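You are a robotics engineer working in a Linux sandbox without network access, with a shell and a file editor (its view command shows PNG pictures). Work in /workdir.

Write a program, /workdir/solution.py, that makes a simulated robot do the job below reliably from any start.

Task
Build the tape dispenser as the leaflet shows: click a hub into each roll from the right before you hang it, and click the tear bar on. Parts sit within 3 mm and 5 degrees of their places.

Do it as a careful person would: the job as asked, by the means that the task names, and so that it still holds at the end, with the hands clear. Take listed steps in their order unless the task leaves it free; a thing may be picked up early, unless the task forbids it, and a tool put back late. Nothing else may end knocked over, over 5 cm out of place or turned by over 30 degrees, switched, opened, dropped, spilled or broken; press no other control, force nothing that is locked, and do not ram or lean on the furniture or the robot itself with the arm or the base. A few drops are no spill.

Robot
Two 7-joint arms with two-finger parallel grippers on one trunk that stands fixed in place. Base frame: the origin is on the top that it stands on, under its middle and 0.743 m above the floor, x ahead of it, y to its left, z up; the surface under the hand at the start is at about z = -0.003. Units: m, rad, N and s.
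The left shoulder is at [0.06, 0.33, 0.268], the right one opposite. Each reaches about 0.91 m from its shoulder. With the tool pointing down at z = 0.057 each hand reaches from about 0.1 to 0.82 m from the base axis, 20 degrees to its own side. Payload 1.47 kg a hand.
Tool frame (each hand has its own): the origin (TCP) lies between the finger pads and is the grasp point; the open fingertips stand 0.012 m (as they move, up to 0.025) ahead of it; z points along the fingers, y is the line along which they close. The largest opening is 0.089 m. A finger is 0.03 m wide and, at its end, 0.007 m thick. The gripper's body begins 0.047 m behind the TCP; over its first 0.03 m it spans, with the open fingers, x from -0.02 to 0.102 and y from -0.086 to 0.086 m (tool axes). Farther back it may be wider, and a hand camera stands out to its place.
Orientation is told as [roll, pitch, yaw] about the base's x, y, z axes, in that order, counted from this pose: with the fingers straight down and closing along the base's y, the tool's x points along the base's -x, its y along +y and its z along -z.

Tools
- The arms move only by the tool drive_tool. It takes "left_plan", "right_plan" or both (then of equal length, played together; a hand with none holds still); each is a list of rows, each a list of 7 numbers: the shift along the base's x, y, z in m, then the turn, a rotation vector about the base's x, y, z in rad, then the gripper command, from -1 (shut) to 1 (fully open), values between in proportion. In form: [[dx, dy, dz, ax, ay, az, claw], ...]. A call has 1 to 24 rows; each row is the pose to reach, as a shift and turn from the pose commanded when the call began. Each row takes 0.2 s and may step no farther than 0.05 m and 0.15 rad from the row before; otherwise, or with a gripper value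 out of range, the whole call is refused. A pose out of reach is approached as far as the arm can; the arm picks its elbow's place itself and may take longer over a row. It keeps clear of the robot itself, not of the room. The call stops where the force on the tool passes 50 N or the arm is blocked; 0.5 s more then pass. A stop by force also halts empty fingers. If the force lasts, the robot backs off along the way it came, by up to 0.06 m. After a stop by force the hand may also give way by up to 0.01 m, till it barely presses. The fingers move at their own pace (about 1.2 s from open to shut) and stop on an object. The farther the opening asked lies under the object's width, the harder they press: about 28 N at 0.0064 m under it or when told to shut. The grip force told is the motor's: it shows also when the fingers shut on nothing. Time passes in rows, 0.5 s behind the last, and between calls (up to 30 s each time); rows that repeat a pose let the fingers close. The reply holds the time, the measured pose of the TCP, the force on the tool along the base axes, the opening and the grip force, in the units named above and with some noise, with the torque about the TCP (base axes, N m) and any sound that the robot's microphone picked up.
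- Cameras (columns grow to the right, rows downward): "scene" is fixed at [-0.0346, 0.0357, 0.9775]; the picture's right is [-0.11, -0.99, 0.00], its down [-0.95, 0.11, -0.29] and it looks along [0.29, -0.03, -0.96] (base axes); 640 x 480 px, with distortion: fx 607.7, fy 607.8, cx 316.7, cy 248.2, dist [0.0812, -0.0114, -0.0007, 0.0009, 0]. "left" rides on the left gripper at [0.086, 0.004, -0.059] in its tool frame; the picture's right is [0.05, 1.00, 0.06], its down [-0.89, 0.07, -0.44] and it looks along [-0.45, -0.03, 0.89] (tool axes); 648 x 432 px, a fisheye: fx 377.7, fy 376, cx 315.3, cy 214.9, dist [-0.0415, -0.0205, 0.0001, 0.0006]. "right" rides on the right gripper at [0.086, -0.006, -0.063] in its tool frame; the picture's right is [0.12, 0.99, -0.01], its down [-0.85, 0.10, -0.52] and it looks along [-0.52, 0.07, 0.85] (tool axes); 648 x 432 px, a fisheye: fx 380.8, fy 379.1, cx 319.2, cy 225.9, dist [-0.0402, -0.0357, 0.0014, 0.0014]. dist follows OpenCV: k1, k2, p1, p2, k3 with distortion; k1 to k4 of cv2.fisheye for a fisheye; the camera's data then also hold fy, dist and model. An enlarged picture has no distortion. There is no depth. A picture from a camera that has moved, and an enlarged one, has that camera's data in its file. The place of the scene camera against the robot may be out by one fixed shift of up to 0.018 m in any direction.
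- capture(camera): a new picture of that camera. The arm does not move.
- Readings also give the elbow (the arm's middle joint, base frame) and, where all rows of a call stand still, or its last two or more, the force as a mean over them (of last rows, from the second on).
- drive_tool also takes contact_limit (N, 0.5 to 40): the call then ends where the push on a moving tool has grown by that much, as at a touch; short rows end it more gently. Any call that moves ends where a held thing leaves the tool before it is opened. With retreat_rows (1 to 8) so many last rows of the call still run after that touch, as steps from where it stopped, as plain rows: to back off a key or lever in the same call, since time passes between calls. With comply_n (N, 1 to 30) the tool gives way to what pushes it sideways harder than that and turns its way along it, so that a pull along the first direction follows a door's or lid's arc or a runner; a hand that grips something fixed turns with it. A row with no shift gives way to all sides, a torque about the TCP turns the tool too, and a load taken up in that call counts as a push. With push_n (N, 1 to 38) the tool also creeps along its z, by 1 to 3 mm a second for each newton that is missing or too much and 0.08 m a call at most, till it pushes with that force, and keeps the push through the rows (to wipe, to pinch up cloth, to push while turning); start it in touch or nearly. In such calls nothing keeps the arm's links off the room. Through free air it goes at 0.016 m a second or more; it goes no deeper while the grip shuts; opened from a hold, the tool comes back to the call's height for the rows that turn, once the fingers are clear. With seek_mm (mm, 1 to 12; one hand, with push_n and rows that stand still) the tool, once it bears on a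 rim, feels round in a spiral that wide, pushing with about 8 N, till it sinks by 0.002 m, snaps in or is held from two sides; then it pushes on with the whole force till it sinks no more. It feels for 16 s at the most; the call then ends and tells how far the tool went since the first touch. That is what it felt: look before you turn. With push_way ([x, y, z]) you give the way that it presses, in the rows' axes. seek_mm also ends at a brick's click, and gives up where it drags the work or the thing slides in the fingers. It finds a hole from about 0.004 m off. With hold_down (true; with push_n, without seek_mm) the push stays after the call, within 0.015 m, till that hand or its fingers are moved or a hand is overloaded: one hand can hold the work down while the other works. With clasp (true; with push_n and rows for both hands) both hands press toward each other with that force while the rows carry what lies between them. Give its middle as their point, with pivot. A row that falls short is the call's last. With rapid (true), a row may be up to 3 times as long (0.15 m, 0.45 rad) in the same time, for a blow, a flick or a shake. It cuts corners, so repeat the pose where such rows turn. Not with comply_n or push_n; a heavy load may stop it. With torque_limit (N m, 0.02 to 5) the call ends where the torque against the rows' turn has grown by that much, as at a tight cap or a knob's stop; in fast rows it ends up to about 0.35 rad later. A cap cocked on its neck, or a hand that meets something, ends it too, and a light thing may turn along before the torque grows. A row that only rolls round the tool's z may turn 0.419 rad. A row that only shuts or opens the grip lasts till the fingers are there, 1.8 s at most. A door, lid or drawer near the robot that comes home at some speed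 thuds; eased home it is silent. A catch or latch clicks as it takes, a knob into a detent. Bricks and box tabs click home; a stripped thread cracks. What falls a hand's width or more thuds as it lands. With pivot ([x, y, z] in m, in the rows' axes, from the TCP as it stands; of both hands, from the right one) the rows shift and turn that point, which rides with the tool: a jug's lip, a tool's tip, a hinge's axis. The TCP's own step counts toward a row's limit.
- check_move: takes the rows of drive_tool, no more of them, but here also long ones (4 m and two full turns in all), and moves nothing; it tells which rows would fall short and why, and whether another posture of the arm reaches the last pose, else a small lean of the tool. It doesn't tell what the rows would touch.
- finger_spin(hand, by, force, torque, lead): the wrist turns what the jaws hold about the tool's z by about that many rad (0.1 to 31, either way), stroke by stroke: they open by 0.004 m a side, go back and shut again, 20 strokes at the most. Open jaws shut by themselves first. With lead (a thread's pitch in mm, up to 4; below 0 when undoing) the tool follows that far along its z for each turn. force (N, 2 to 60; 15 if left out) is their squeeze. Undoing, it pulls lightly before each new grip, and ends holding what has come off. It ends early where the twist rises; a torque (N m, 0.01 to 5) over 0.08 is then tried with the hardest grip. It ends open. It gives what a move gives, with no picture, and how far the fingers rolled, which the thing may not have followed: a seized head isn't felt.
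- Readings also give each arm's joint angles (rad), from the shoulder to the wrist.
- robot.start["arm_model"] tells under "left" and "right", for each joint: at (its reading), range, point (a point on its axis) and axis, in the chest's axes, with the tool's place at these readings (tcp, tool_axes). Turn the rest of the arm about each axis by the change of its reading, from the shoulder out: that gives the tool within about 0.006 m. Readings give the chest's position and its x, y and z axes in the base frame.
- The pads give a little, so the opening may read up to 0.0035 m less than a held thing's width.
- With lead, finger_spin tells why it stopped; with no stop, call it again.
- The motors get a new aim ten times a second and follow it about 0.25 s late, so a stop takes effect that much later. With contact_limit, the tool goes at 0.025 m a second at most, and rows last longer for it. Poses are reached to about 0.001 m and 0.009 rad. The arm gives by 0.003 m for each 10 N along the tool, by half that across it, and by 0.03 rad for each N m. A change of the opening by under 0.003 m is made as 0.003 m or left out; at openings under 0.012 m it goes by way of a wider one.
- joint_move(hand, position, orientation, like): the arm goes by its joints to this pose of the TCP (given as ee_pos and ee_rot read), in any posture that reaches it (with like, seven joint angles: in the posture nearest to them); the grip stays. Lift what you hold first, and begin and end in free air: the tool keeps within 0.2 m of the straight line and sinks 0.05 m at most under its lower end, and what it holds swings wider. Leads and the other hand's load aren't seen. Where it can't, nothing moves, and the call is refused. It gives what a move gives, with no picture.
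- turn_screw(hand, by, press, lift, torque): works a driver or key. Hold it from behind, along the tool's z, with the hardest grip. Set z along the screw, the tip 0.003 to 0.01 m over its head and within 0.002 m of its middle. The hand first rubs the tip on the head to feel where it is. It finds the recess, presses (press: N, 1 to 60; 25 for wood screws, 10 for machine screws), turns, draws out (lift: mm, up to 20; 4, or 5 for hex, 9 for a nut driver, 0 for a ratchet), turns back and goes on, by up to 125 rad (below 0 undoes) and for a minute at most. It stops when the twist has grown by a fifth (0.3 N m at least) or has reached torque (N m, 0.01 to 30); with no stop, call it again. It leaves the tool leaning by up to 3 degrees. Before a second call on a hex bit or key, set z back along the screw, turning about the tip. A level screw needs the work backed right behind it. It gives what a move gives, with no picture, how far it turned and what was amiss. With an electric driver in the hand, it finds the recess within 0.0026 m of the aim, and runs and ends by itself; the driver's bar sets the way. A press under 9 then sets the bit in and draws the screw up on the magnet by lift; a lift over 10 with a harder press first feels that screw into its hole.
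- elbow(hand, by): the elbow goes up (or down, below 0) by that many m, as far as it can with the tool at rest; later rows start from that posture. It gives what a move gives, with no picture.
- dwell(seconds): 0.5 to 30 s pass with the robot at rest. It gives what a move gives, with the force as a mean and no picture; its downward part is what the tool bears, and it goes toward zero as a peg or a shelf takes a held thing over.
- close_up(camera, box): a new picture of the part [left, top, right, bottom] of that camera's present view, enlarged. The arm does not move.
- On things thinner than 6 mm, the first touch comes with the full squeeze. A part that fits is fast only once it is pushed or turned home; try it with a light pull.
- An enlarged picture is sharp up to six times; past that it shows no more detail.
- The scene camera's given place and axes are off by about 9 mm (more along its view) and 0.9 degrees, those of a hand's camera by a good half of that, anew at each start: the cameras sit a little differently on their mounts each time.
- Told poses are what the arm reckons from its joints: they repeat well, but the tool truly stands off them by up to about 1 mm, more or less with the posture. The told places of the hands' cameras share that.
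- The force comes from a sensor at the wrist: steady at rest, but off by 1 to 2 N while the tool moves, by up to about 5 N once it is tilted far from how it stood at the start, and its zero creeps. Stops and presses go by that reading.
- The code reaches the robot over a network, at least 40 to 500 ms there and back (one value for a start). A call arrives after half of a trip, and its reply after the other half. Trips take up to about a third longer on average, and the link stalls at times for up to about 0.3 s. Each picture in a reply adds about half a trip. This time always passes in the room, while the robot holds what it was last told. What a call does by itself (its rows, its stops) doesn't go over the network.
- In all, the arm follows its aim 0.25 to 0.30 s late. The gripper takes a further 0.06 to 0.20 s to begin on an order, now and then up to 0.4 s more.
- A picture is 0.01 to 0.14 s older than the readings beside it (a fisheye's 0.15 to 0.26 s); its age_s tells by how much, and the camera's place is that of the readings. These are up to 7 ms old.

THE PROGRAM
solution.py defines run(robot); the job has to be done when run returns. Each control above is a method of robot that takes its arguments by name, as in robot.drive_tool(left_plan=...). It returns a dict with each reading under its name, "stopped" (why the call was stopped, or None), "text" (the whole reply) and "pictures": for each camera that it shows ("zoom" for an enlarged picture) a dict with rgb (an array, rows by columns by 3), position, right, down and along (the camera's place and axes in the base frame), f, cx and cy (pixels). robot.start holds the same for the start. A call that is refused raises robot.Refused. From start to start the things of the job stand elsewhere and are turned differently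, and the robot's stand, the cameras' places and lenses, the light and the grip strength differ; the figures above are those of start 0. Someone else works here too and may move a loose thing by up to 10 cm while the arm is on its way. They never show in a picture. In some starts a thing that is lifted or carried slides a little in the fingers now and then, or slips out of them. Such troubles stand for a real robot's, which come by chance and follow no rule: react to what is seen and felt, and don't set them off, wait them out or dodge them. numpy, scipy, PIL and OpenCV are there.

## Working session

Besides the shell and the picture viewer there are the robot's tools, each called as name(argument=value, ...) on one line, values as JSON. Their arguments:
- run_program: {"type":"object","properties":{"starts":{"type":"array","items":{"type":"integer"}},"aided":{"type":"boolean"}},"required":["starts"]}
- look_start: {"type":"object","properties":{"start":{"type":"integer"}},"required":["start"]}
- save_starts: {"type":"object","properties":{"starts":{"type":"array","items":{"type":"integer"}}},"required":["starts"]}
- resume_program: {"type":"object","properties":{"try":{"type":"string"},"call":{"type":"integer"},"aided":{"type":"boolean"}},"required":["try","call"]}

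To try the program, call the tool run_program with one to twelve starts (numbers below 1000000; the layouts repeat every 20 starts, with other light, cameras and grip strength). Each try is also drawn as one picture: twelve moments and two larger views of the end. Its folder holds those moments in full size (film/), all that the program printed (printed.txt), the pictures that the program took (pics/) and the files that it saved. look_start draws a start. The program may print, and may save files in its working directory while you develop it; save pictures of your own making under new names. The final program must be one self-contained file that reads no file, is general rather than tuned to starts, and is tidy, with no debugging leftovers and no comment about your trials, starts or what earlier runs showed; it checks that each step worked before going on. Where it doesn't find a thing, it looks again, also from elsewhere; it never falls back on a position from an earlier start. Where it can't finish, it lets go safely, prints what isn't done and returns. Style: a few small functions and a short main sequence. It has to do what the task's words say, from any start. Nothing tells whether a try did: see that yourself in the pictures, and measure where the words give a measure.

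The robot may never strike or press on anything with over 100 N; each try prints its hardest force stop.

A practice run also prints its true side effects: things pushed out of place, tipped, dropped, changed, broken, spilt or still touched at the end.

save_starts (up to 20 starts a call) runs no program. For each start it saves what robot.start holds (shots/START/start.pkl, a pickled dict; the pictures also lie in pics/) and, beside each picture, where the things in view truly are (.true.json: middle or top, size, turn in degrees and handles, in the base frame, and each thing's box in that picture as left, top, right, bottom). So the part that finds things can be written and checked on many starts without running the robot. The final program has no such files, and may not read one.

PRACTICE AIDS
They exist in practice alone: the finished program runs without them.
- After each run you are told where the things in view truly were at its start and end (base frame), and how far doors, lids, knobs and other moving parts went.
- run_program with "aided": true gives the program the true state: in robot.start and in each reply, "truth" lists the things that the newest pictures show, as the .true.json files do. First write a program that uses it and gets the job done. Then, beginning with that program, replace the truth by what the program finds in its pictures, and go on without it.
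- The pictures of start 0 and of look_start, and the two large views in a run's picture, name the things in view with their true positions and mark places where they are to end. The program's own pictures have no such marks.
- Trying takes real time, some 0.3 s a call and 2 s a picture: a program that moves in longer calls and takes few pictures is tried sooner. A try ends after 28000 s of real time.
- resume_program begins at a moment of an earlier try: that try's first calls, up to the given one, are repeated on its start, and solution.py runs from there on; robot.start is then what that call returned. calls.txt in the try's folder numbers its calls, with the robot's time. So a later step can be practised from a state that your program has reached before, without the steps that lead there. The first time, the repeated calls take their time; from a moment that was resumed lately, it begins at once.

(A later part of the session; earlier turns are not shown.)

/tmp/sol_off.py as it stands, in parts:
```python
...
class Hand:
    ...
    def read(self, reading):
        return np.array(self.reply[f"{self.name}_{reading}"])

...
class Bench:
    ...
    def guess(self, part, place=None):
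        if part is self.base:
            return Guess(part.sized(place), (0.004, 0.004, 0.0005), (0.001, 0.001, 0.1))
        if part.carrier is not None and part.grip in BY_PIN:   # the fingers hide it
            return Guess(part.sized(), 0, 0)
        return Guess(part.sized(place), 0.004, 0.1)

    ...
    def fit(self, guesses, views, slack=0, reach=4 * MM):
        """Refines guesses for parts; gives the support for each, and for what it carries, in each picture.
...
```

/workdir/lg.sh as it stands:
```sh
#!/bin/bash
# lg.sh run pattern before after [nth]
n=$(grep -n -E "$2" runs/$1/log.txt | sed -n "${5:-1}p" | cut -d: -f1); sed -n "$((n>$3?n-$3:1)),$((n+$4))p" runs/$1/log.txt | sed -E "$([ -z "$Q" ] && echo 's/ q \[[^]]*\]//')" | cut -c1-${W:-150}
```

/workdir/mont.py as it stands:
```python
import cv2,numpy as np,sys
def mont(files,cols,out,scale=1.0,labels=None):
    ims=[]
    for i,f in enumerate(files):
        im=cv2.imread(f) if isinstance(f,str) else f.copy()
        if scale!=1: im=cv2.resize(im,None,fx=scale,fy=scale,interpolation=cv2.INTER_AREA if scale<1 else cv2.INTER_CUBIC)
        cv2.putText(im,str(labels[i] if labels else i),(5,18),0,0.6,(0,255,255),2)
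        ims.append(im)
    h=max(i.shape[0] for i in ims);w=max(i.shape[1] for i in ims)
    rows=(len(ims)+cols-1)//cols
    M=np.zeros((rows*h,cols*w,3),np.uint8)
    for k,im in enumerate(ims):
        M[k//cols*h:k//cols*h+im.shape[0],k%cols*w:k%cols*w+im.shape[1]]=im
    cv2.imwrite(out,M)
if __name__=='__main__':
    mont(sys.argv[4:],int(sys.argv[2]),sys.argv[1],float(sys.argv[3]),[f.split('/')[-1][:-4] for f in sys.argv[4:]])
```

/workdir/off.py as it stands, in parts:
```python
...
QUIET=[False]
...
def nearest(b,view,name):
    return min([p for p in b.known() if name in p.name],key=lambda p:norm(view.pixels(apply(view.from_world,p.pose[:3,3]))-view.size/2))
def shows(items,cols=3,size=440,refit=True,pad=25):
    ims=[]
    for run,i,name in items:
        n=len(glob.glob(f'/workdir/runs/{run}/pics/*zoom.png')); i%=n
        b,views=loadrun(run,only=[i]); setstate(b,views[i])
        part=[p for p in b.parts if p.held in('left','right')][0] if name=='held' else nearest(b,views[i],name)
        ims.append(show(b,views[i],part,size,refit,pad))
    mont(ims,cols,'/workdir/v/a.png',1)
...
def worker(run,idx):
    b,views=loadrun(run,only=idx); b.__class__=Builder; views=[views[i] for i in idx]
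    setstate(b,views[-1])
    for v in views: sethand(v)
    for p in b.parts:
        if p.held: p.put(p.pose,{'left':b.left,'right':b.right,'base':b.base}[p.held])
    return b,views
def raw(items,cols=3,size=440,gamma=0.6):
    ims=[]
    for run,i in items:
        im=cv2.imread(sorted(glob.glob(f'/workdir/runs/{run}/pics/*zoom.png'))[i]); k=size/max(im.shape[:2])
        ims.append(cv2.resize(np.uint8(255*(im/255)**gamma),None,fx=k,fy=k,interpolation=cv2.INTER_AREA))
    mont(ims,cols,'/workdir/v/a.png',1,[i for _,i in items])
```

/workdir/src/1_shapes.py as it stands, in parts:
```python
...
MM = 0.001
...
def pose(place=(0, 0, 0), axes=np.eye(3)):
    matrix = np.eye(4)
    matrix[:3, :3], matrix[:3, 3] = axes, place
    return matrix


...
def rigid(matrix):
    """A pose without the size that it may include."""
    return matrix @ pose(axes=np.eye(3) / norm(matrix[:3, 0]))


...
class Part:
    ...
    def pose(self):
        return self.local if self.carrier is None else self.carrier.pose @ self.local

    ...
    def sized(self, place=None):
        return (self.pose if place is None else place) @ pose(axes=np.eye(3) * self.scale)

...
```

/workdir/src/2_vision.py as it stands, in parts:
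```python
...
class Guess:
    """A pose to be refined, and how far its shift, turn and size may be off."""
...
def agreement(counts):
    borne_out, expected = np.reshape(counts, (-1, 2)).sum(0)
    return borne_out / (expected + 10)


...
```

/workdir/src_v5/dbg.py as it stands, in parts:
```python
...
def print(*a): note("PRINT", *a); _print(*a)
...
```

run_program(starts=[101,103,106,109,112,116])

```text
start 101: the program ran to its end; ended at 1137 s after 567 calls; force stops 0; side effects: none; picture: runs/034_start101/film.png
truly, at the start (base frame, m): tape dispenser base middle [0.191, -0.132, 0.018], turned 164.0 degrees; side plate middle [0.392, 0.197, 0.038], turned 83.0 degrees; side plate middle [0.385, 0.123, 0.038], turned 69.0 degrees; side plate middle [0.388, 0.075, 0.038], turned 83.0 degrees; side plate middle [0.389, 0.043, 0.038], turned 83.0 degrees; guide roller middle [0.306, 0.13, 0.016], turned 173.0 degrees; yellow reflective tape roll middle [0.214, -0.323, 0.04], turned -3.0 degrees; silver reflective tape roll middle [0.333, -0.331, 0.04], turned -4.0 degrees; tear bar middle [0.258, 0.136, 0.014], turned 69.0 degrees; tape hub middle [0.327, -0.438, 0.027], turned -4.0 degrees; tape hub middle [0.209, -0.431, 0.027], turned -4.0 degrees; tape dispenser leaflet middle [0.552, -0.162, 0.126], turned -93.0 degrees; reflective tape tray middle [0.271, -0.383, 0.012], turned -94.0 degrees; dispenser parts tray middle [0.332, 0.127, 0.006], turned -97.0 degrees
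truly, at the end (base frame, m): tape dispenser base middle [0.191, -0.133, 0.018], turned 164.0 degrees; side plate middle [0.202, -0.176, 0.039], turned -16.0 degrees; side plate middle [0.243, -0.188, 0.039], turned 164.0 degrees; side plate middle [0.118, -0.152, 0.039], turned -15.0 degrees; side plate middle [0.159, -0.164, 0.039], turned -16.0 degrees; guide roller middle [0.2, -0.101, 0.034], turned 74.0 degrees; yellow reflective tape roll middle [0.225, -0.183, 0.063], turned 74.0 degrees; silver reflective tape roll middle [0.141, -0.159, 0.063], turned -106.0 degrees; tear bar middle [0.211, -0.061, 0.027], turned -16.0 degrees; tape hub middle [0.223, -0.182, 0.063], turned -106.0 degrees; tape hub middle [0.139, -0.158, 0.063], turned 74.0 degrees; reflective tape tray middle [0.267, -0.389, 0.012], turned -93.0 degrees; dispenser parts tray middle [0.332, 0.127, 0.006], turned -97.0 degrees; tape dispenser leaflet middle [0.552, -0.162, 0.126], turned -93.0 degrees; small orange t-shirt middle [0.353, 0.45, 0.029], its own corners (two of the hem, then the upper outer ends) [[0.269, 0.446, 0.0], [0.339, 0.455, -0.001], [0.384, 0.34, -0.002], [0.306, 0.531, -0.002]], the middle of its top edge [0.426, 0.413, 0.002], 20% lying open; ironing tub middle [0.435, 0.426, 0.035], turned -98.0 degrees
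DROP roller [198. -97.  70.]
Setback: the left hand did not arrive: the held thing left the tool.
DROP bar [217. -31. 154.]
Setback: the left hand did not arrive: the held thing left the tool.
Setback: the hub does not click in from this side.
DROP roll+ [ 227. -184.  168.]
Setback: the left hand did not arrive: the held thing left the tool.
The tape dispenser is built.
real 1590 cpu 187

start 103: the program ran to its end; ended at 1430 s after 901 calls; force stops 0; side effects: none; picture: runs/034_start103/film.png
truly, at the start (base frame, m): tape dispenser base middle [0.252, 0.049, 0.015], turned -84.0 degrees; side plate middle [0.498, 0.304, 0.033], turned 71.0 degrees; side plate middle [0.479, 0.281, 0.033], turned 59.0 degrees; side plate middle [0.468, 0.215, 0.033], turned 71.0 degrees; side plate middle [0.453, 0.171, 0.033], turned 71.0 degrees; guide roller middle [0.395, 0.265, 0.013], turned 161.0 degrees; silver reflective tape roll middle [0.334, -0.187, 0.036], turned 173.0 degrees; yellow reflective tape roll middle [0.226, -0.174, 0.036], turned 172.0 degrees; tear bar middle [0.347, 0.292, 0.012], turned 83.0 degrees; tape hub middle [0.322, -0.285, 0.023], turned 173.0 degrees; tape hub middle [0.213, -0.271, 0.023], turned 173.0 degrees; tape dispenser leaflet middle [0.603, 0.008, 0.125], turned -104.0 degrees; dispenser parts tray middle [0.418, 0.257, 0.005], turned -109.0 degrees; reflective tape tray middle [0.273, -0.231, 0.009], turned -97.0 degrees
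truly, at the end (base frame, m): tape dispenser base middle [0.252, 0.05, 0.015], turned -84.0 degrees; side plate middle [0.285, 0.074, 0.034], turned -84.0 degrees; side plate middle [0.487, 0.111, 0.006], turned 72.0 degrees; side plate middle [0.281, 0.113, 0.034], turned -84.0 degrees; side plate middle [0.29, 0.033, 0.034], turned -84.0 degrees; guide roller middle [0.395, 0.265, 0.013], turned 161.0 degrees; silver reflective tape roll middle [0.334, -0.187, 0.036], turned 173.0 degrees; yellow reflective tape roll middle [0.226, -0.174, 0.036], turned 172.0 degrees; tear bar middle [0.347, 0.292, 0.012], turned 83.0 degrees; tape hub middle [0.322, -0.285, 0.023], turned 173.0 degrees; tape hub middle [0.213, -0.271, 0.023], turned 173.0 degrees; reflective tape tray middle [0.273, -0.231, 0.009], turned -97.0 degrees; dispenser parts tray middle [0.417, 0.257, 0.005], turned -109.0 degrees; small orange t-shirt middle [0.457, 0.578, 0.028], its own corners (two of the hem, then the upper outer ends) [[0.373, 0.585, -0.001], [0.444, 0.585, -0.002], [0.474, 0.466, -0.003], [0.42, 0.664, -0.003]], the middle of its top edge [0.524, 0.533, 0.001], 20% lying open; ironing tub middle [0.535, 0.545, 0.031], turned -105.0 degrees; tape dispenser leaflet middle [0.603, 0.008, 0.125], turned -104.0 degrees
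DROP plate [282. 114. 171.]
Setback: the left hand did not arrive: the held thing left the tool.
Setback: no hand gets there.
Setback: no hand gets there.
Setback: no hand gets there.
Setback: no hand gets there.
Setback: no side plate is to be found.
Setback: no side plate is to be found.
Setback: no side plate is to be found.
Setback: no side plate is to be found.
Setback: no side plate is to be found.
Setback: no side plate is to be found.
Setback: no side plate is to be found.
Setback: no side plate is to be found.
Not done: side plate 4, guide roller, tear bar, hub of the silver roll, silver roll, hub of the yellow roll, yellow roll
real 1946 cpu 423

start 106: the program ran to its end; ended at 1019 s after 507 calls; force stops 0; side effects: none; picture: runs/034_start106/film.png
truly, at the start (base frame, m): tape dispenser base middle [0.313, 0.081, 0.019], turned -175.0 degrees; side plate middle [0.327, 0.424, 0.037], turned -88.0 degrees; side plate middle [0.328, 0.377, 0.037], turned 91.0 degrees; side plate middle [0.324, 0.35, 0.037], turned 96.0 degrees; side plate middle [0.331, 0.265, 0.037], turned 93.0 degrees; guide roller middle [0.243, 0.353, 0.017], turned 1.0 degrees; silver reflective tape roll middle [0.343, -0.107, 0.039], turned 7.0 degrees; yellow reflective tape roll middle [0.235, -0.12, 0.039], turned 7.0 degrees; tear bar middle [0.192, 0.347, 0.015], turned 103.0 degrees; tape hub middle [0.356, -0.204, 0.027], turned -173.0 degrees; tape hub middle [0.248, -0.218, 0.027], turned -173.0 degrees; tape dispenser leaflet middle [0.546, 0.12, 0.129], turned -88.0 degrees; dispenser parts tray middle [0.267, 0.353, 0.008], turned -89.0 degrees; small orange t-shirt middle [0.4, 0.658, 0.032], its own corners (two of the hem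, then the upper outer ends) [[0.37, 0.647, 0.002], [0.397, 0.64, 0.002], [0.467, 0.575, 0.002], [0.382, 0.757, 0.002]], the middle of its top edge [0.441, 0.688, 0.003], 20% lying open; ironing tub middle [0.311, 0.656, 0.038], turned -88.0 degrees; reflective tape tray middle [0.296, -0.165, 0.013], turned -83.0 degrees
truly, at the end (base frame, m): tape dispenser base middle [0.313, 0.081, 0.019], turned -175.0 degrees; side plate middle [0.376, 0.051, 0.038], turned -175.0 degrees; side plate middle [0.296, 0.044, 0.038], turned 5.0 degrees; side plate middle [0.257, 0.041, 0.038], turned 5.0 degrees; side plate middle [0.337, 0.047, 0.038], turned -175.0 degrees; guide roller middle [0.311, 0.111, 0.034], turned 95.0 degrees; silver reflective tape roll middle [0.359, 0.049, 0.06], turned 95.0 degrees; yellow reflective tape roll middle [0.279, 0.043, 0.06], turned 96.0 degrees; tear bar middle [0.307, 0.149, 0.027], turned 5.0 degrees; tape hub middle [0.277, 0.043, 0.06], turned 95.0 degrees; tape hub middle [0.356, 0.048, 0.06], turned -85.0 degrees; dispenser parts tray middle [0.267, 0.353, 0.008], turned -89.0 degrees; reflective tape tray middle [0.296, -0.165, 0.013], turned -83.0 degrees; tape dispenser leaflet middle [0.546, 0.12, 0.129], turned -88.0 degrees; ironing tub middle [0.311, 0.656, 0.038], turned -88.0 degrees; small orange t-shirt middle [0.227, 0.665, 0.032], its own corners (two of the hem, then the upper outer ends) [[0.145, 0.647, 0.003], [0.212, 0.667, 0.002], [0.276, 0.562, 0.002], [0.167, 0.736, 0.002]], the middle of its top edge [0.304, 0.641, 0.006], 20% lying open
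DROP plate [377.  52. 172.]
Setback: the left hand did not arrive: the held thing left the tool.
DROP hub [ 348. -128.  180.]
Setback: the left hand did not arrive: the held thing left the tool.
DROP roll+ [351.  48. 185.]
Setback: the right hand did not arrive: the held thing left the tool.
The tape dispenser is built.
real 1440 cpu 181

start 109: the program ran to its end; ended at 924 s after 459 calls; force stops 0; side effects: td hub0 was dropped, not set down; picture: runs/034_start109/film.png
truly, at the start (base frame, m): tape dispenser base middle [0.193, 0.109, 0.015], turned -149.0 degrees; side plate middle [0.493, 0.305, 0.034], turned 60.0 degrees; side plate middle [0.469, 0.241, 0.034], turned 61.0 degrees; side plate middle [0.444, 0.221, 0.034], turned 60.0 degrees; side plate middle [0.42, 0.179, 0.034], turned 60.0 degrees; guide roller middle [0.381, 0.286, 0.013], turned 150.0 degrees; silver reflective tape roll middle [0.227, -0.133, 0.036], turned -31.0 degrees; yellow reflective tape roll middle [0.13, -0.074, 0.036], turned -31.0 degrees; tear bar middle [0.339, 0.314, 0.011], turned -133.0 degrees; tape hub middle [0.175, -0.22, 0.023], turned -31.0 degrees; tape hub middle [0.079, -0.16, 0.023], turned -31.0 degrees; tape dispenser leaflet middle [0.532, -0.022, 0.124], turned -121.0 degrees; dispenser parts tray middle [0.402, 0.274, 0.004], turned -120.0 degrees; small orange t-shirt middle [0.545, 0.588, 0.027], its own corners (two of the hem, then the upper outer ends) [[0.466, 0.616, -0.002], [0.534, 0.598, -0.003], [0.532, 0.475, -0.004], [0.532, 0.68, -0.004]], the middle of its top edge [0.598, 0.526, 0.0], 20% lying open; ironing tub middle [0.612, 0.535, 0.028], turned -120.0 degrees; small orange t-shirt middle [0.687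, 0.49, 0.026], its own corners (two of the hem, then the upper outer ends) [[0.657, 0.497, -0.003], [0.676, 0.476, -0.004], [0.701, 0.384, -0.004], [0.726, 0.583, -0.003]], the middle of its top edge [0.739, 0.493, -0.003], 21% lying open
truly, at the end (base frame, m): tape dispenser base middle [0.193, 0.109, 0.015], turned -149.0 degrees; side plate middle [0.159, 0.046, 0.035], turned -148.0 degrees; side plate middle [0.231, 0.089, 0.035], turned 31.0 degrees; side plate middle [0.194, 0.066, 0.035], turned 31.0 degrees; side plate middle [0.265, 0.111, 0.035], turned 31.0 degrees; guide roller middle [0.177, 0.135, 0.03], turned 121.0 degrees; silver reflective tape roll middle [0.357, 0.119, 0.03], turned 71.0 degrees; yellow reflective tape roll middle [0.129, -0.073, 0.036], turned -32.0 degrees; tear bar middle [0.156, 0.17, 0.023], turned 31.0 degrees; tape hub middle [0.215, -0.025, 0.016], turned 9.0 degrees; tape hub middle [0.078, -0.158, 0.023], turned -31.0 degrees; dispenser parts tray middle [0.402, 0.274, 0.004], turned -120.0 degrees; reflective tape tray middle [0.15, -0.148, 0.009], turned -122.0 degrees; tape dispenser leaflet middle [0.533, -0.023, 0.124], turned -121.0 degrees; small orange t-shirt middle [0.545, 0.588, 0.027], its own corners (two of the hem, then the upper outer ends) [[0.466, 0.616, -0.002], [0.534, 0.598, -0.003], [0.532, 0.475, -0.004], [0.532, 0.68, -0.004]], the middle of its top edge [0.598, 0.526, 0.0], 20% lying open; ironing tub middle [0.612, 0.535, 0.028], turned -120.0 degrees
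DROP plate [264. 110. 171.]
Setback: the left hand did not arrive: the held thing left the tool.
Setback: the left hand did not arrive: out of reach.
DROP roll [390. -80. 374.]
Setback: the right hand did not arrive: the held thing left the tool.
DROP hub [235. -12. 194.]
Setback: the left hand did not arrive: the held thing left the tool.
Setback: the left hand did not arrive: out of reach.
Setback: the left hand did not arrive: out of reach.
Setback: the left hand did not arrive: out of reach.
Setback: the left hand did not arrive: out of reach.
Setback: the left hand did not arrive: out of reach.
Setback: the left hand did not arrive: out of reach.
Setback: the left hand did not arrive: out of reach.
Setback: something is in the way of the hub.
Setback: the left hand did not arrive: out of reach.
Not done: hub of the silver roll, silver roll, hub of the yellow roll, yellow roll
real 1329 cpu 214

start 112: the program ran to its end; ended at 1044 s after 526 calls; force stops 2, the hardest at 62 N; side effects: td bar was dropped, not set down; picture: runs/034_start112/film.png
truly, at the start (base frame, m): tape dispenser base middle [0.372, -0.022, 0.019], turned 2.0 degrees; side plate middle [0.372, 0.319, 0.04], turned 99.0 degrees; side plate middle [0.38, 0.267, 0.04], turned 99.0 degrees; side plate middle [0.39, 0.232, 0.04], turned 104.0 degrees; side plate middle [0.4, 0.19, 0.04], turned 103.0 degrees; guide roller middle [0.302, 0.224, 0.013], turned -178.0 degrees; silver reflective tape roll middle [0.448, -0.204, 0.043], turned -171.0 degrees; yellow reflective tape roll middle [0.327, -0.224, 0.043], turned -172.0 degrees; tear bar middle [0.223, 0.228, 0.01], turned -70.0 degrees; tape hub middle [0.466, -0.315, 0.029], turned -171.0 degrees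; tape hub middle [0.344, -0.335, 0.029], turned -171.0 degrees; dispenser parts tray middle [0.315, 0.23, 0.008], turned -81.0 degrees; tape dispenser leaflet middle [0.614, -0.014, 0.127], turned -81.0 degrees; reflective tape tray middle [0.396, -0.272, 0.013], turned -81.0 degrees; small orange t-shirt middle [0.404, 0.566, 0.029], its own corners (two of the hem, then the upper outer ends) [[0.377, 0.553, -0.001], [0.404, 0.548, -0.001], [0.482, 0.493, -0.001], [0.375, 0.663, -0.001]], the middle of its top edge [0.442, 0.602, 0.0], 20% lying open; ironing tub middle [0.317, 0.554, 0.032], turned -81.0 degrees
truly, at the end (base frame, m): tape dispenser base middle [0.372, -0.021, 0.019], turned 2.0 degrees; side plate middle [0.439, 0.022, 0.041], turned 2.0 degrees; side plate middle [0.348, 0.018, 0.041], turned -178.0 degrees; side plate middle [0.394, 0.02, 0.041], turned 2.0 degrees; side plate middle [0.303, 0.017, 0.041], turned 2.0 degrees; guide roller middle [0.374, -0.056, 0.036], turned 92.0 degrees; silver reflective tape roll middle [0.448, -0.204, 0.043], turned -171.0 degrees; yellow reflective tape roll middle [0.327, -0.224, 0.043], turned -172.0 degrees; tear bar middle [0.355, -0.036, 0.042], turned 1.0 degrees; tape hub middle [0.466, -0.315, 0.029], turned -171.0 degrees; tape hub middle [0.344, -0.335, 0.029], turned -171.0 degrees; dispenser parts tray middle [0.315, 0.23, 0.008], turned -81.0 degrees; reflective tape tray middle [0.396, -0.272, 0.013], turned -81.0 degrees; tape dispenser leaflet middle [0.614, -0.014, 0.127], turned -81.0 degrees; ironing tub middle [0.317, 0.554, 0.032], turned -81.0 degrees; small orange t-shirt middle [0.232, 0.552, 0.029], its own corners (two of the hem, then the upper outer ends) [[0.153, 0.523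, 0.0], [0.217, 0.552, -0.001], [0.294, 0.456, -0.001], [0.163, 0.615, -0.001]], the middle of its top edge [0.312, 0.538, 0.003], 20% lying open
DROP plate [304.  16.  71.]
Setback: the left hand did not arrive: the held thing left the tool.
Setback: something is in the way of the tear bar.
Setback: the tear bar is not where it was.
Setback: the tear bar is not where it was.
DROP bar [361. -82. 266.]
Setback: the tear bar is not in the hand as it should be.
Setback: the tear bar is not where it was.
Setback: the tear bar is not where it was.
Setback: the tear bar is not where it was.
Setback: the tear bar is not where it was.
Setback: the tear bar is not where it was.
Setback: the right hand did not arrive: stopped in row 6 (right hand): the force on the tool passed its limit at 62 N (the readings are from after the stop); the commanded pose is now the measured one.
Setback: the tear bar is not where it was.
Setback: the right hand did not arrive: stopped in row 3 (right hand): the force on the tool passed its limit at 53 N (the readings are from after the stop); the commanded pose is now the measured one.
Not done: tear bar, hub of the silver roll, silver roll, hub of the yellow roll, yellow roll
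real 1397 cpu 265

start 116: the program ran to its end; ended at 957 s after 463 calls; force stops 0; side effects: none; picture: runs/034_start116/film.png
truly, at the start (base frame, m): tape dispenser base middle [0.266, 0.018, 0.019], turned -97.0 degrees; side plate middle [0.453, 0.35, 0.038], turned 74.0 degrees; side plate middle [0.44, 0.319, 0.038], turned -106.0 degrees; side plate middle [0.425, 0.258, 0.038], turned 74.0 degrees; side plate middle [0.424, 0.189, 0.038], turned 70.0 degrees; guide roller middle [0.349, 0.305, 0.017], turned 164.0 degrees; silver reflective tape roll middle [0.36, -0.177, 0.04], turned 171.0 degrees; yellow reflective tape roll middle [0.25, -0.16, 0.04], turned 171.0 degrees; tear bar middle [0.303, 0.316, 0.016], turned -91.0 degrees; tape hub middle [0.344, -0.277, 0.028], turned -9.0 degrees; tape hub middle [0.233, -0.26, 0.028], turned -9.0 degrees; tape dispenser leaflet middle [0.587, -0.117, 0.129], turned -97.0 degrees; dispenser parts tray middle [0.372, 0.298, 0.008], turned -106.0 degrees; reflective tape tray middle [0.296, -0.221, 0.013], turned -99.0 degrees; small orange t-shirt middle [0.4, 0.618, 0.031], its own corners (two of the hem, then the upper outer ends) [[0.316, 0.616, 0.003], [0.386, 0.624, 0.002], [0.429, 0.508, 0.001], [0.355, 0.7, 0.001]], the middle of its top edge [0.472, 0.58, 0.005], 20% lying open
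truly, at the end (base frame, m): tape dispenser base middle [0.266, 0.019, 0.019], turned -97.0 degrees; side plate middle [0.309, 0.076, 0.039], turned -97.0 degrees; side plate middle [0.295, -0.047, 0.039], turned 84.0 degrees; side plate middle [0.3, -0.007, 0.039], turned -97.0 degrees; side plate middle [0.304, 0.035, 0.039], turned 84.0 degrees; guide roller middle [0.236, 0.022, 0.034], turned -7.0 degrees; silver reflective tape roll middle [0.307, 0.058, 0.061], turned 174.0 degrees; yellow reflective tape roll middle [0.298, -0.025, 0.061], turned -8.0 degrees; tear bar middle [0.196, 0.027, 0.027], turned 83.0 degrees; tape hub middle [0.307, 0.055, 0.061], turned -6.0 degrees; tape hub middle [0.298, -0.028, 0.061], turned 173.0 degrees; reflective tape tray middle [0.297, -0.221, 0.013], turned -99.0 degrees; dispenser parts tray middle [0.372, 0.298, 0.008], turned -106.0 degrees; tape dispenser leaflet middle [0.587, -0.117, 0.129], turned -97.0 degrees
DROP roller [232.  24. 157.]
Setback: the left hand did not arrive: the held thing left the tool.
Setback: something is in the way of the guide roller.
DROP bar [197.  26.  58.]
Setback: the left hand did not arrive: the held thing left the tool.
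DROP roll+ [340.  55. 190.]
Setback: the left hand did not arrive: the held thing left the tool.
The tape dispenser is built.
real 1328 cpu 172
```

```bash
cd /workdir && grep -m1 "found tear bar" runs/034_start112/log.txt; awk '/STEP tear bar/{f=1} /PRINT DROP bar/{f=0} f' runs/034_start112/log.txt | sed -E 's/ q \[[^]]*\]//'| grep -v -E "^confirm tear bar \[\S+ \S+ \S+\]|elbow" | cut -c1-125 | head -62
```

```text
found tear bar [0.227 0.228 0.014] [-0.016 1 0.013]
STEP tear bar
chose 3.15 right [0.243 0.185 0.032] [-0.011 -0.018 0] -1.22
  #178 r 369.9 [290.2 -359.9 216.7] [-0.122 -0.55 1.55] F [-0.3, 0.3, -0.4] w 40.5 
chose 4.01 left [0.44 0.36 0.377] [-0.424 -0.003 0] -2.23
  #179 l 374.1 [393.1 49.2 225.4] [0.047 -0.108 1.24] F [0.1, 0.0, -0.2] w 88.8 
  #180 l 377.6 [417.2 205 301.8] [0.136 0.068 2.65] F [0.0, -0.2, 0.1] w 88.8 
  #181 l 381.2 [439.4 360.5 376.9] [0.272 -0.329 -2.28] F [0.5, -0.4, 0.1] w 88.8 
  #182 l 382.3 [439.4 360.3 376.9] [0.272 -0.328 -2.28] F [0.4, -0.4, -0.1] w 88.8 
  #183 r 385.8 [293.1 -149.8 193.8] [-0.354 -0.012 2.84] F [-0.4, -0.1, -0.2] w 40.5 
  #185 r 390.5 [296.8 76.4 169.9] [-0.009 0.122 -2.02] F [-0.1, 0.2, -0.6] w 40.5 
  #186 r 393.2 [298.8 205.7 156.5] [0.014 -0.014 -1.22] F [-0.2, 0.0, -0.1] w 40.5 
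  view 62 right
confirm tear bar [0.549] [258] [0.999 0.241 5.22 -113.5 337.1 0.246]
confirm tear bar [0.397] [259] [-3.89 0.771 -7.4 -17.8 63.2 5.18]
confirm tear bar [0.312] [259] [0.893 4 8.52 -32.3 121 2.91]
confirm tear bar [0.467] [259] [1.43 -1.16 2.26 36.2 216.3 -8.23]
confirm tear bar [0.187] [259] [0.557 -1.25 0.396 91.5 -19.7 -46.9]
  #188 r 395.5 [258.8 190.4 61.1] [-0.346 -0.005 -1.21] F [-0.2, 0.3, -0.2] w 40.5 
  view 63 right
confirm tear bar [0.615 0.559] [258 232] [-2.36 -0.129 -7.25 -18.8 47.4 0.673]
confirm tear bar [0.488 0.331] [260 227] [0.708 -0.401 4.59 6.12 -7.12 0.423]
confirm tear bar [0.412 0.26] [252 220] [-1.53 1.36 -1.91 6.82 -13.8 0.475]
confirm tear bar [0.375 0.387] [257 238] [0.246 -0.92 -0.693 -31.1 -150 22.4]
confirm tear bar [0.471 0.367] [260 243] [0.561 1.73 0.088 0.804 1.08 0.9]
  #190 r 397.3 [255.4 190 45.9] [-0.393 -0.004 -1.21] F [-0.1, 0.2, -0.3] w 40.5 
KEYS {'stopped in row 6 (right hand)': "the force on the tool changed by as much as was asked; the commanded pose now lies on
  #191 r 399.6 [249.7 187.6 31.8] [-0.386 -0.005 -1.22] F [-0.8, -0.3, 1.2] w 40 {'contact_limit': 6} stopped in row 6 (right
  #192 r 401.1 [258.1 191.9 53.4] [-0.395 -0.009 -1.21] F [-0.2, 0.0, -0.4] w 40.5 
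PRINT Setback: something is in the way of the tear bar.
  #193 r 402.9 [283 201.3 118] [-0.395 -0.009 -1.21] F [-0.3, 0.1, -0.3] w 40.5 
  #194 r 404.2 [282.6 201 164.1] [-0.395 -0.009 -1.21] F [-0.2, 0.3, -0.1] w 40.5 
chose 7.84 left [0.251 0.182 0.03] [0.099 0.449 -0] -1.26
  #195 l 408.6 [439.4 360.3 376.8] [0.272 -0.328 -2.28] F [0.5, -0.5, -0.1] w 40.5 
chose 2.01 right [0.34 -0.22 0.217] [0.415 -0.058 0] 1.55
  #196 r 412.7 [304.4 49 182.8] [-0.176 -0.127 -2.47] F [-0.4, 0.1, -0.4] w 40.5 
  #197 r 416.3 [326 -114.8 203.6] [-0.187 -0.215 2.45] F [-0.2, 0.2, -0.4] w 40.5 
  #198 r 419.2 [340.9 -219.7 216.4] [-0.056 -0.419 1.57] F [-0.4, 0.2, -0.3] w 40.5 
  #199 l 422.7 [324.3 210.5 182.1] [-0.396 0.159 -1.37] F [0.6, -0.5, 0.1] w 40.5 
  #200 l 424 [315.5 198.4 144.2] [-0.407 0.225 -1.31] F [0.6, -0.5, 0.1] w 40.5 
  view 64 left
confirm tear bar [0.433] [260] [-2.8 1 -8.86 78.4 -228.8 4.47]
confirm tear bar [0.393] [261] [1.65 1.09 5.98 28.6 -63.6 -2.95]
confirm tear bar [0.448] [260] [-3.47 -2.18 -8.85 78.8 -228.4 4.12]
confirm tear bar [0.463] [256] [4.94 -0.51 11.1 -220.6 577.4 -4.63]
confirm tear bar [0.205] [260] [-0.588 -4.99 -8.56 185.8 -23.2 -85.1]
PRINT Setback: the tear bar is not where it was.
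  #202 l 425.6 [315.9 198.6 167.5] [-0.405 0.223 -1.31] F [0.7, -0.5, -0.1] w 40.5 
chose 2.05 left [0.29 0.22 0.297] [0.137 0.123 -0] -1.62
  #203 l 428.4 [289 220.8 296.8] [-0.131 0.129 -1.63] F [0.3, -0.4, -0.3] w 40.5 
  view 65 left
chose 2.08 left [0.24 0.36 0.297] [-0.125 0.025 0] -1.58
  #207 l 433.4 [238.9 360.4 296.4] [-0.026 -0.129 -1.58] F [0.3, -0.5, 0.4] w 40.5 
  view 66 left
fits tear bar [0.647 0.763 0.543 0.541 0.631 0.583 0.684 0.508]
  view 67 left
found tear bar [0.223 0.233 0.018] [0.032 0.031 0.999]
chose 0.549 left [0.226 0.227 0.033] [0.255 0.125 -0] 1.91
  #212 l 440.5 [239.2 360.1 296.5] [-0.026 -0.129 -1.58] F [0.3, -0.2, 0.0] w 28.4 
  #213 l 444 [263.2 299.8 230.7] [-0.075 -0.063 -2.92] F [0.5, -0.3, 0.1] w 28.4 
  #214 l 447.6 [288.2 234.7 160.2] [0.033 -0.285 1.91] F [0.4, -0.5, 0.1] w 28.4 
  #215 l 448.7 [287.9 234.9 158.9] [0.033 -0.283 1.91] F [0.4, -0.5, 0.3] w 28.4 
  view 68 left
```

```bash
cd /workdir && grep -B12 -m1 "found tear bar" runs/034_start112/log.txt | cut -c1-75;  W=120 ./lg.sh 034_start112 "view 67 " 0 9; n=$(grep -B14 -m1 "found tear bar" runs/034_start112/log.txt | grep "  view" | tail -1 | awk '{print $2}'); rm -f v/a.png; python3 -c "
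from off import *
raw([('034_start112',i) for i in ($n,62,67)],3,430)"; grep calibrate runs/034_start112/log.txt | cut -c1-150
```

```text
confirm side plate [0.831 0.274 0 0.781 0.657 0.851 0.873 0 0.733] [165 50 
confirm side plate [0.833 0.481 0 0.782 0.648 0.845 0.875 0 0.73] [166 53 0
found side plate [0.372 0.319 0.04] [0.016 -0.01 1]
fits tear bar [0.79 0.649 0.378 0.64 0.314 0.528 0.303 0.397]
  view 12 left
confirm tear bar [0.723 0.787 0.537 0.763 0.754 0.521 0.835 0 0.812] [262 2
confirm tear bar [0.861 0.903 0.515 0.783 0.803 0.557 0.9 0 0.938] [262 262
confirm tear bar [0.598 0.502 0.265 0.78 0.755 0.578 0.446 0 0.734] [260 25
confirm tear bar [0.317 0.481 0.118 0.388 0.362 0.529 0.441 0 0.477] [333 3
confirm tear bar [0.673 0.71 0.347 0.628 0.614 0.401 0.675 0 0.633] [262 26
confirm tear bar [0.72 0.787 0.516 0.751 0.754 0.523 0.835 0 0.821] [262 26
confirm tear bar [0.297 0.412 0.425 0.76 0.744 0.45 0.741 0 0.857] [259 259
found tear bar [0.227 0.228 0.014] [-0.016 1 0.013]
  view 67 left
confirm tear bar [0.745 0.595 0.4] [259 256 256] [-1.92 -2.74 -6.01 -45.6 59.6 9.89]
confirm tear bar [0.494 0.404 0.542] [260 262 262] [1.35 7.25 17.6 -124.4 303 -7.9]
confirm tear bar [0.719 0.552 0.461] [259 256 256] [-0.373 0.961 2.16 48.5 -149.4 -16.8]
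confirm tear bar [0.396 0.262 0.272] [331 330 330] [0.666 4.91 8.96 -58.2 120.4 -6.9]
confirm tear bar [0.498 0.781 0.638] [332 332 332] [0.891 0.841 0.719 17.3 32.9 -16]
confirm tear bar [0.396 0.402 0.34] [189 187 187] [3.65 -2.42 -3.22 32.6 -218.9 -3.21]
confirm tear bar [0.485 0.666 0.549] [257 255 255] [-0.863 10 18 19.9 -24.8 -12]
confirm tear bar [0.458 0.432 0.522] [257 187 187] [0.664 -0.026 0.297 -2.92 -49 -3.03]
confirm tear bar [0.508 0.419 0.326] [259 256 256] [-0.594 -1.57 -6.35 -93.5 42.3 21.3]
calibrate right [0.948 0.616 0.614 0.702] [-3.5 1.94 -7.51] [0.837 1.3 9.35] [0.917 0.946 1.17]
calibrate left [0.951 0.903 0.615 0.468] [-3.07 2.52 4.94] [-1.38 -2 0.862] [0.969 0.952 1.09]
```

View /workdir/v/a.png

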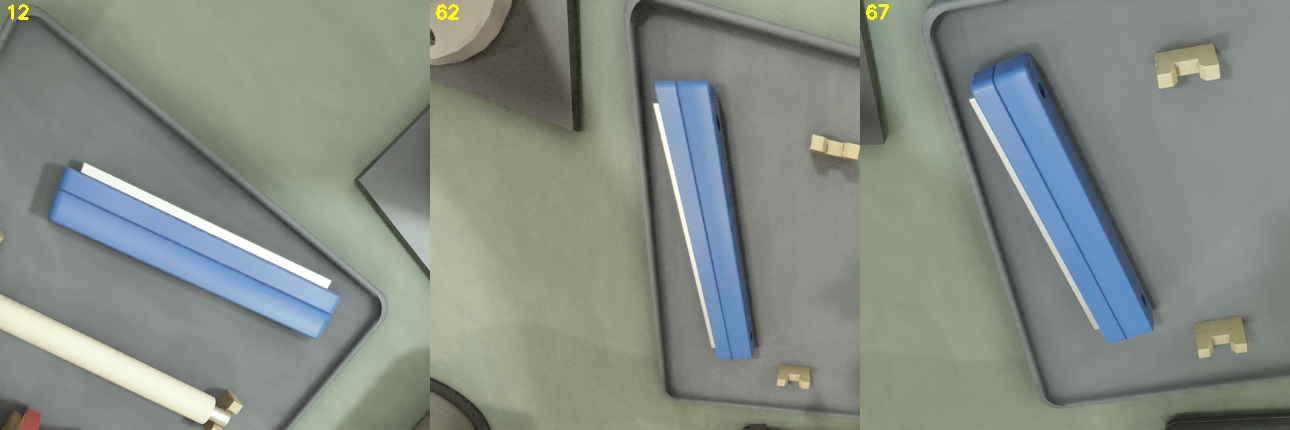

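```bash
cd /workdir && cat > pickbench.py <<'EOF'
from off import *
import re
from multiprocessing import Pool
QUIET[0]=True
def cases(pat='runs/03[1234]*'):
    out=[]
    for r in sorted(glob.glob(pat)):
        L=open(r+'/log.txt').read().splitlines(); vs=[]; started=False
        for i,l in enumerate(L):
            started|=l.startswith('STEP')
            if l.startswith('  view'):
                vs.append(int(l.split()[1])); m=re.match(r'confirm (\D+) \[(\S+)\] ',L[i+1])
                if m and started: out.append((r[5:],m[1],vs[-1]))
    return out
def load(c):
    b,views=worker(c[0],[c[2]]); part=nearest(b,views[0],c[1]); return b,part,views
def score(b,part,views,g,reach):
    counts=sum(b.fit({part:g},views,reach=reach).values()); return agreement(counts),g.pose()
def free(b,part,views,trial): return score(b,part,views,b.guess(part,trial),5*MM)
def level(b,part,views,trial):
    _,p=score(b,part,views,Guess(part.sized(trial),(0.004,0.004,0),(0,0,0.1)),5*MM)
    return score(b,part,views,b.guess(part,rigid(p)),2*MM)
def one(c):
    b,part,views=load(c); R=[]
    for f in (free,level):
        for way in (0*X,X,Y,-X,-Y):
            s,p=f(b,part,views,pose(0.005*way)@part.pose); R.append((s,(p-part.pose)[2,3]/MM,norm(rigid(p)[2,:3]-part.pose[2,:3])))
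    return R
if __name__=='__main__':
    C=cases()
    with Pool(2) as p: E=np.array(p.map(one,C))
    pickle.dump((C,E),open('/tmp/pb.pkl','wb'))
    for name in sorted({c[1] for c in C}):
        e=E[[c[1]==name for c in C]][:,:,0]
        print(name,len(e),*[f'{t}: {x.mean():.2f} <.52:{(x<.52).sum()} <.72:{(x<.72).sum()} |' for t,x in (('free1',e[:,0]),('free5',e[:,:5].max(1)),('level1',e[:,5]),('level5',e[:,5:].max(1)),('all',e.max(1)))])
EOF
time python3 pickbench.py
```

```text
guide roller 29 free1: 0.81 <.52:1 <.72:4 | free5: 0.86 <.52:0 <.72:1 | level1: 0.82 <.52:1 <.72:3 | level5: 0.85 <.52:0 <.72:1 | all: 0.86 <.52:0 <.72:1 |
hub 58 free1: 0.85 <.52:1 <.72:2 | free5: 0.86 <.52:0 <.72:0 | level1: 0.84 <.52:2 <.72:2 | level5: 0.86 <.52:0 <.72:0 | all: 0.86 <.52:0 <.72:0 |
side plate 105 free1: 0.85 <.52:3 <.72:5 | free5: 0.86 <.52:2 <.72:3 | level1: 0.86 <.52:3 <.72:3 | level5: 0.86 <.52:2 <.72:3 | all: 0.87 <.52:2 <.72:3 |
silver roll 28 free1: 0.86 <.52:2 <.72:2 | free5: 0.89 <.52:1 <.72:1 | level1: 0.86 <.52:2 <.72:2 | level5: 0.89 <.52:1 <.72:1 | all: 0.89 <.52:1 <.72:1 |
tear bar 42 free1: 0.65 <.52:11 <.72:22 | free5: 0.70 <.52:6 <.72:20 | level1: 0.66 <.52:12 <.72:19 | level5: 0.69 <.52:9 <.72:19 | all: 0.71 <.52:6 <.72:18 |
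yellow roll 22 free1: 0.92 <.52:0 <.72:0 | free5: 0.93 <.52:0 <.72:0 | level1: 0.92 <.52:0 <.72:0 | level5: 0.93 <.52:0 <.72:0 | all: 0.93 <.52:0 <.72:0 |
real	1m22.838s
user	2m42.383s
sys	0m0.848s
```

```bash
cd /workdir && python3 - <<'EOF'
import pickle,numpy as np
C,E=pickle.load(open('/tmp/pb.pkl','rb'))
print('; '.join(f"{c[0][:3]}_{c[0][9:]} v{c[2]} {e[0,0]:.2f} {e[:,0].max():.2f}" for c,e in zip(C,E) if c[1]=='tear bar'))
EOF
cat shapefit.py | head -60
```

```text
031_32 v58 0.88 0.88; 031_34 v68 0.86 0.86; 031_34 v76 0.28 0.36; 031_34 v82 0.34 0.56; 031_34 v84 0.60 0.60; 031_34 v99 0.37 0.68; 031_35 v58 0.80 0.86; 031_38 v70 0.82 0.82; 031_41 v60 0.71 0.71; 031_69 v62 0.78 0.78; 032_28 v60 0.88 0.88; 032_31 v58 0.75 0.75; 032_33 v73 0.80 0.80; 032_39 v58 0.92 0.92; 032_44 v60 0.77 0.77; 033_100 v65 0.79 0.79; 033_102 v58 0.75 0.75; 033_102 v63 0.32 0.34; 033_102 v67 0.20 0.58; 033_105 v65 0.82 0.83; 033_105 v72 0.78 0.78; 033_107 v70 0.51 0.62; 033_107 v75 0.69 0.96; 033_110 v70 0.75 0.75; 033_117 v70 0.69 0.71; 034_101 v65 0.68 0.78; 034_101 v70 0.86 0.86; 034_106 v63 0.88 0.88; 034_109 v63 0.75 0.75; 034_112 v62 0.55 0.55; 034_112 v64 0.43 0.46; 034_112 v68 0.57 0.57; 034_112 v73 0.68 0.92; 034_112 v87 0.28 0.47; 034_112 v91 0.61 0.64; 034_112 v131 0.34 0.47; 034_112 v135 0.86 0.88; 034_112 v143 0.37 0.45; 034_112 v147 0.69 0.76; 034_112 v148 0.64 0.71; 034_112 v187 0.46 0.64; 034_116 v65 0.78 0.79
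from bench import *
def viewsof(name,pat='runs/03[12]*',per=6):
    out=[]
    for r in sorted(glob.glob(pat)):
        L=open(r+'/log.txt').read().splitlines(); last=None; own=[]; started=False
        for l in L:
            started|=l.startswith('STEP')
            if l.startswith('  view'): last=int(l.split()[1])
            if started and l.startswith(('confirm '+name,'hold '+name)) and (last,l[0]) not in own: own.append((last,l[0]))
        out+=[(r[5:],*x) for x in own[::max(1,len(own)//per)|1]]
    return out
def sights(name,**k):
    R=[]
    for run,i,t in viewsof(name,**k):
        b,(v,)=worker(run,[i]); held=[p for p in b.parts if p.carrier in b.hands and p.name==name]
        part=held[0] if t=='h' else nearest(b,v,name); g=b.guess(part); sc=agreement(b.fit({part:g},[v])[part])
        others=[apply(x.sized(),x.kind.shape.triangles) for x in b.known(part)]
        if sc>0.5: R.append((v,g.pose(),apply(v.from_world,np.vstack(v.grippers+others)),part.kind,t))
    return R
def quality(kind,R,update=False):
    tot=n=0; A=[]
    for j,(v,P,scr,k,t) in enumerate(R):
        g=Guess(P,0.004,0.1); s=Sight(v,kind,Guess(v.from_world,0,0),g,pose(),scr); A.append(agreement(refine([s],2.5*MM)))
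        tc=s.to_camera(); ch,px,nr,rim=outline(v,kind.shape,tc,scr); z=v.focal/norm(tc[:3,3])*MM
        off,cl=v.edges_near(px,nr,max(3,2*z)); tot+=((cl>.15)*np.exp(-(off/z/0.5)**2)).mean(); n+=1
        if update: R[j]=(v,g.pose(),scr,k,t)
    return tot/n,np.mean(A)
def q(p): return quality(MAKE(p),RR)[0]
def tune(make,p,R,steps=(1,0.4)):
    global MAKE,RR; MAKE,RR=make,R
    for step in steps:
        best,a=quality(make(p),R,True); best=q(p); print(round(best,3),round(a,3),p,flush=True)
        with Pool(2) as pool:
            for k in p:
                for _ in range(3):
                    T=[dict(p,**{k:round(p[k]+s*step,2)}) for s in (1,-1)]; Q=pool.map(q,T)
                    if max(Q)<best+0.0007: break
                    best,p=max(Q),T[np.argmax(Q)]
    print(quality(make(p),R,True),p); return p
def plate(p):
    o=mirrored([(p['cy'],-37.5),(p['tw'],p['cz']),(p['tw'],p['sh']),(p['w'],p['sh']),(p['w'],p['kz']),(p['top'],37.5),(p['m'],37.5),(p['n'],p['nz']),(p['n'],p['nb'])])
    return replace(PLATE,shape=Shape([loft([[(s*(p['t'] if z>-37 else p['ct']),y,z) for y,z in o] for s in (-1,1)])]))
if __name__=='__main__':
    R=sights('side plate'); print(len(R),quality(PLATE,R))
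    tune(plate,dict(sh=-25.5,ct=2.5,cy=28,tw=30,cz=-34.5,w=40.1,kz=18.5,top=20.1,m=9,n=5.6,nz=31.9,nb=18.5,t=3.96),R,(0.8,0.3))
```

```bash
cd /workdir && rm -f v/a.png; python3 -c "
from off import *
QUIET[0]=True
shows([('033_start117',70,'bar'),('033_start117',71,'bar'),('034_start101',66,'bar'),('032_start39',59,'bar')],2,640,True,10)"
```

```text
(no output)
```

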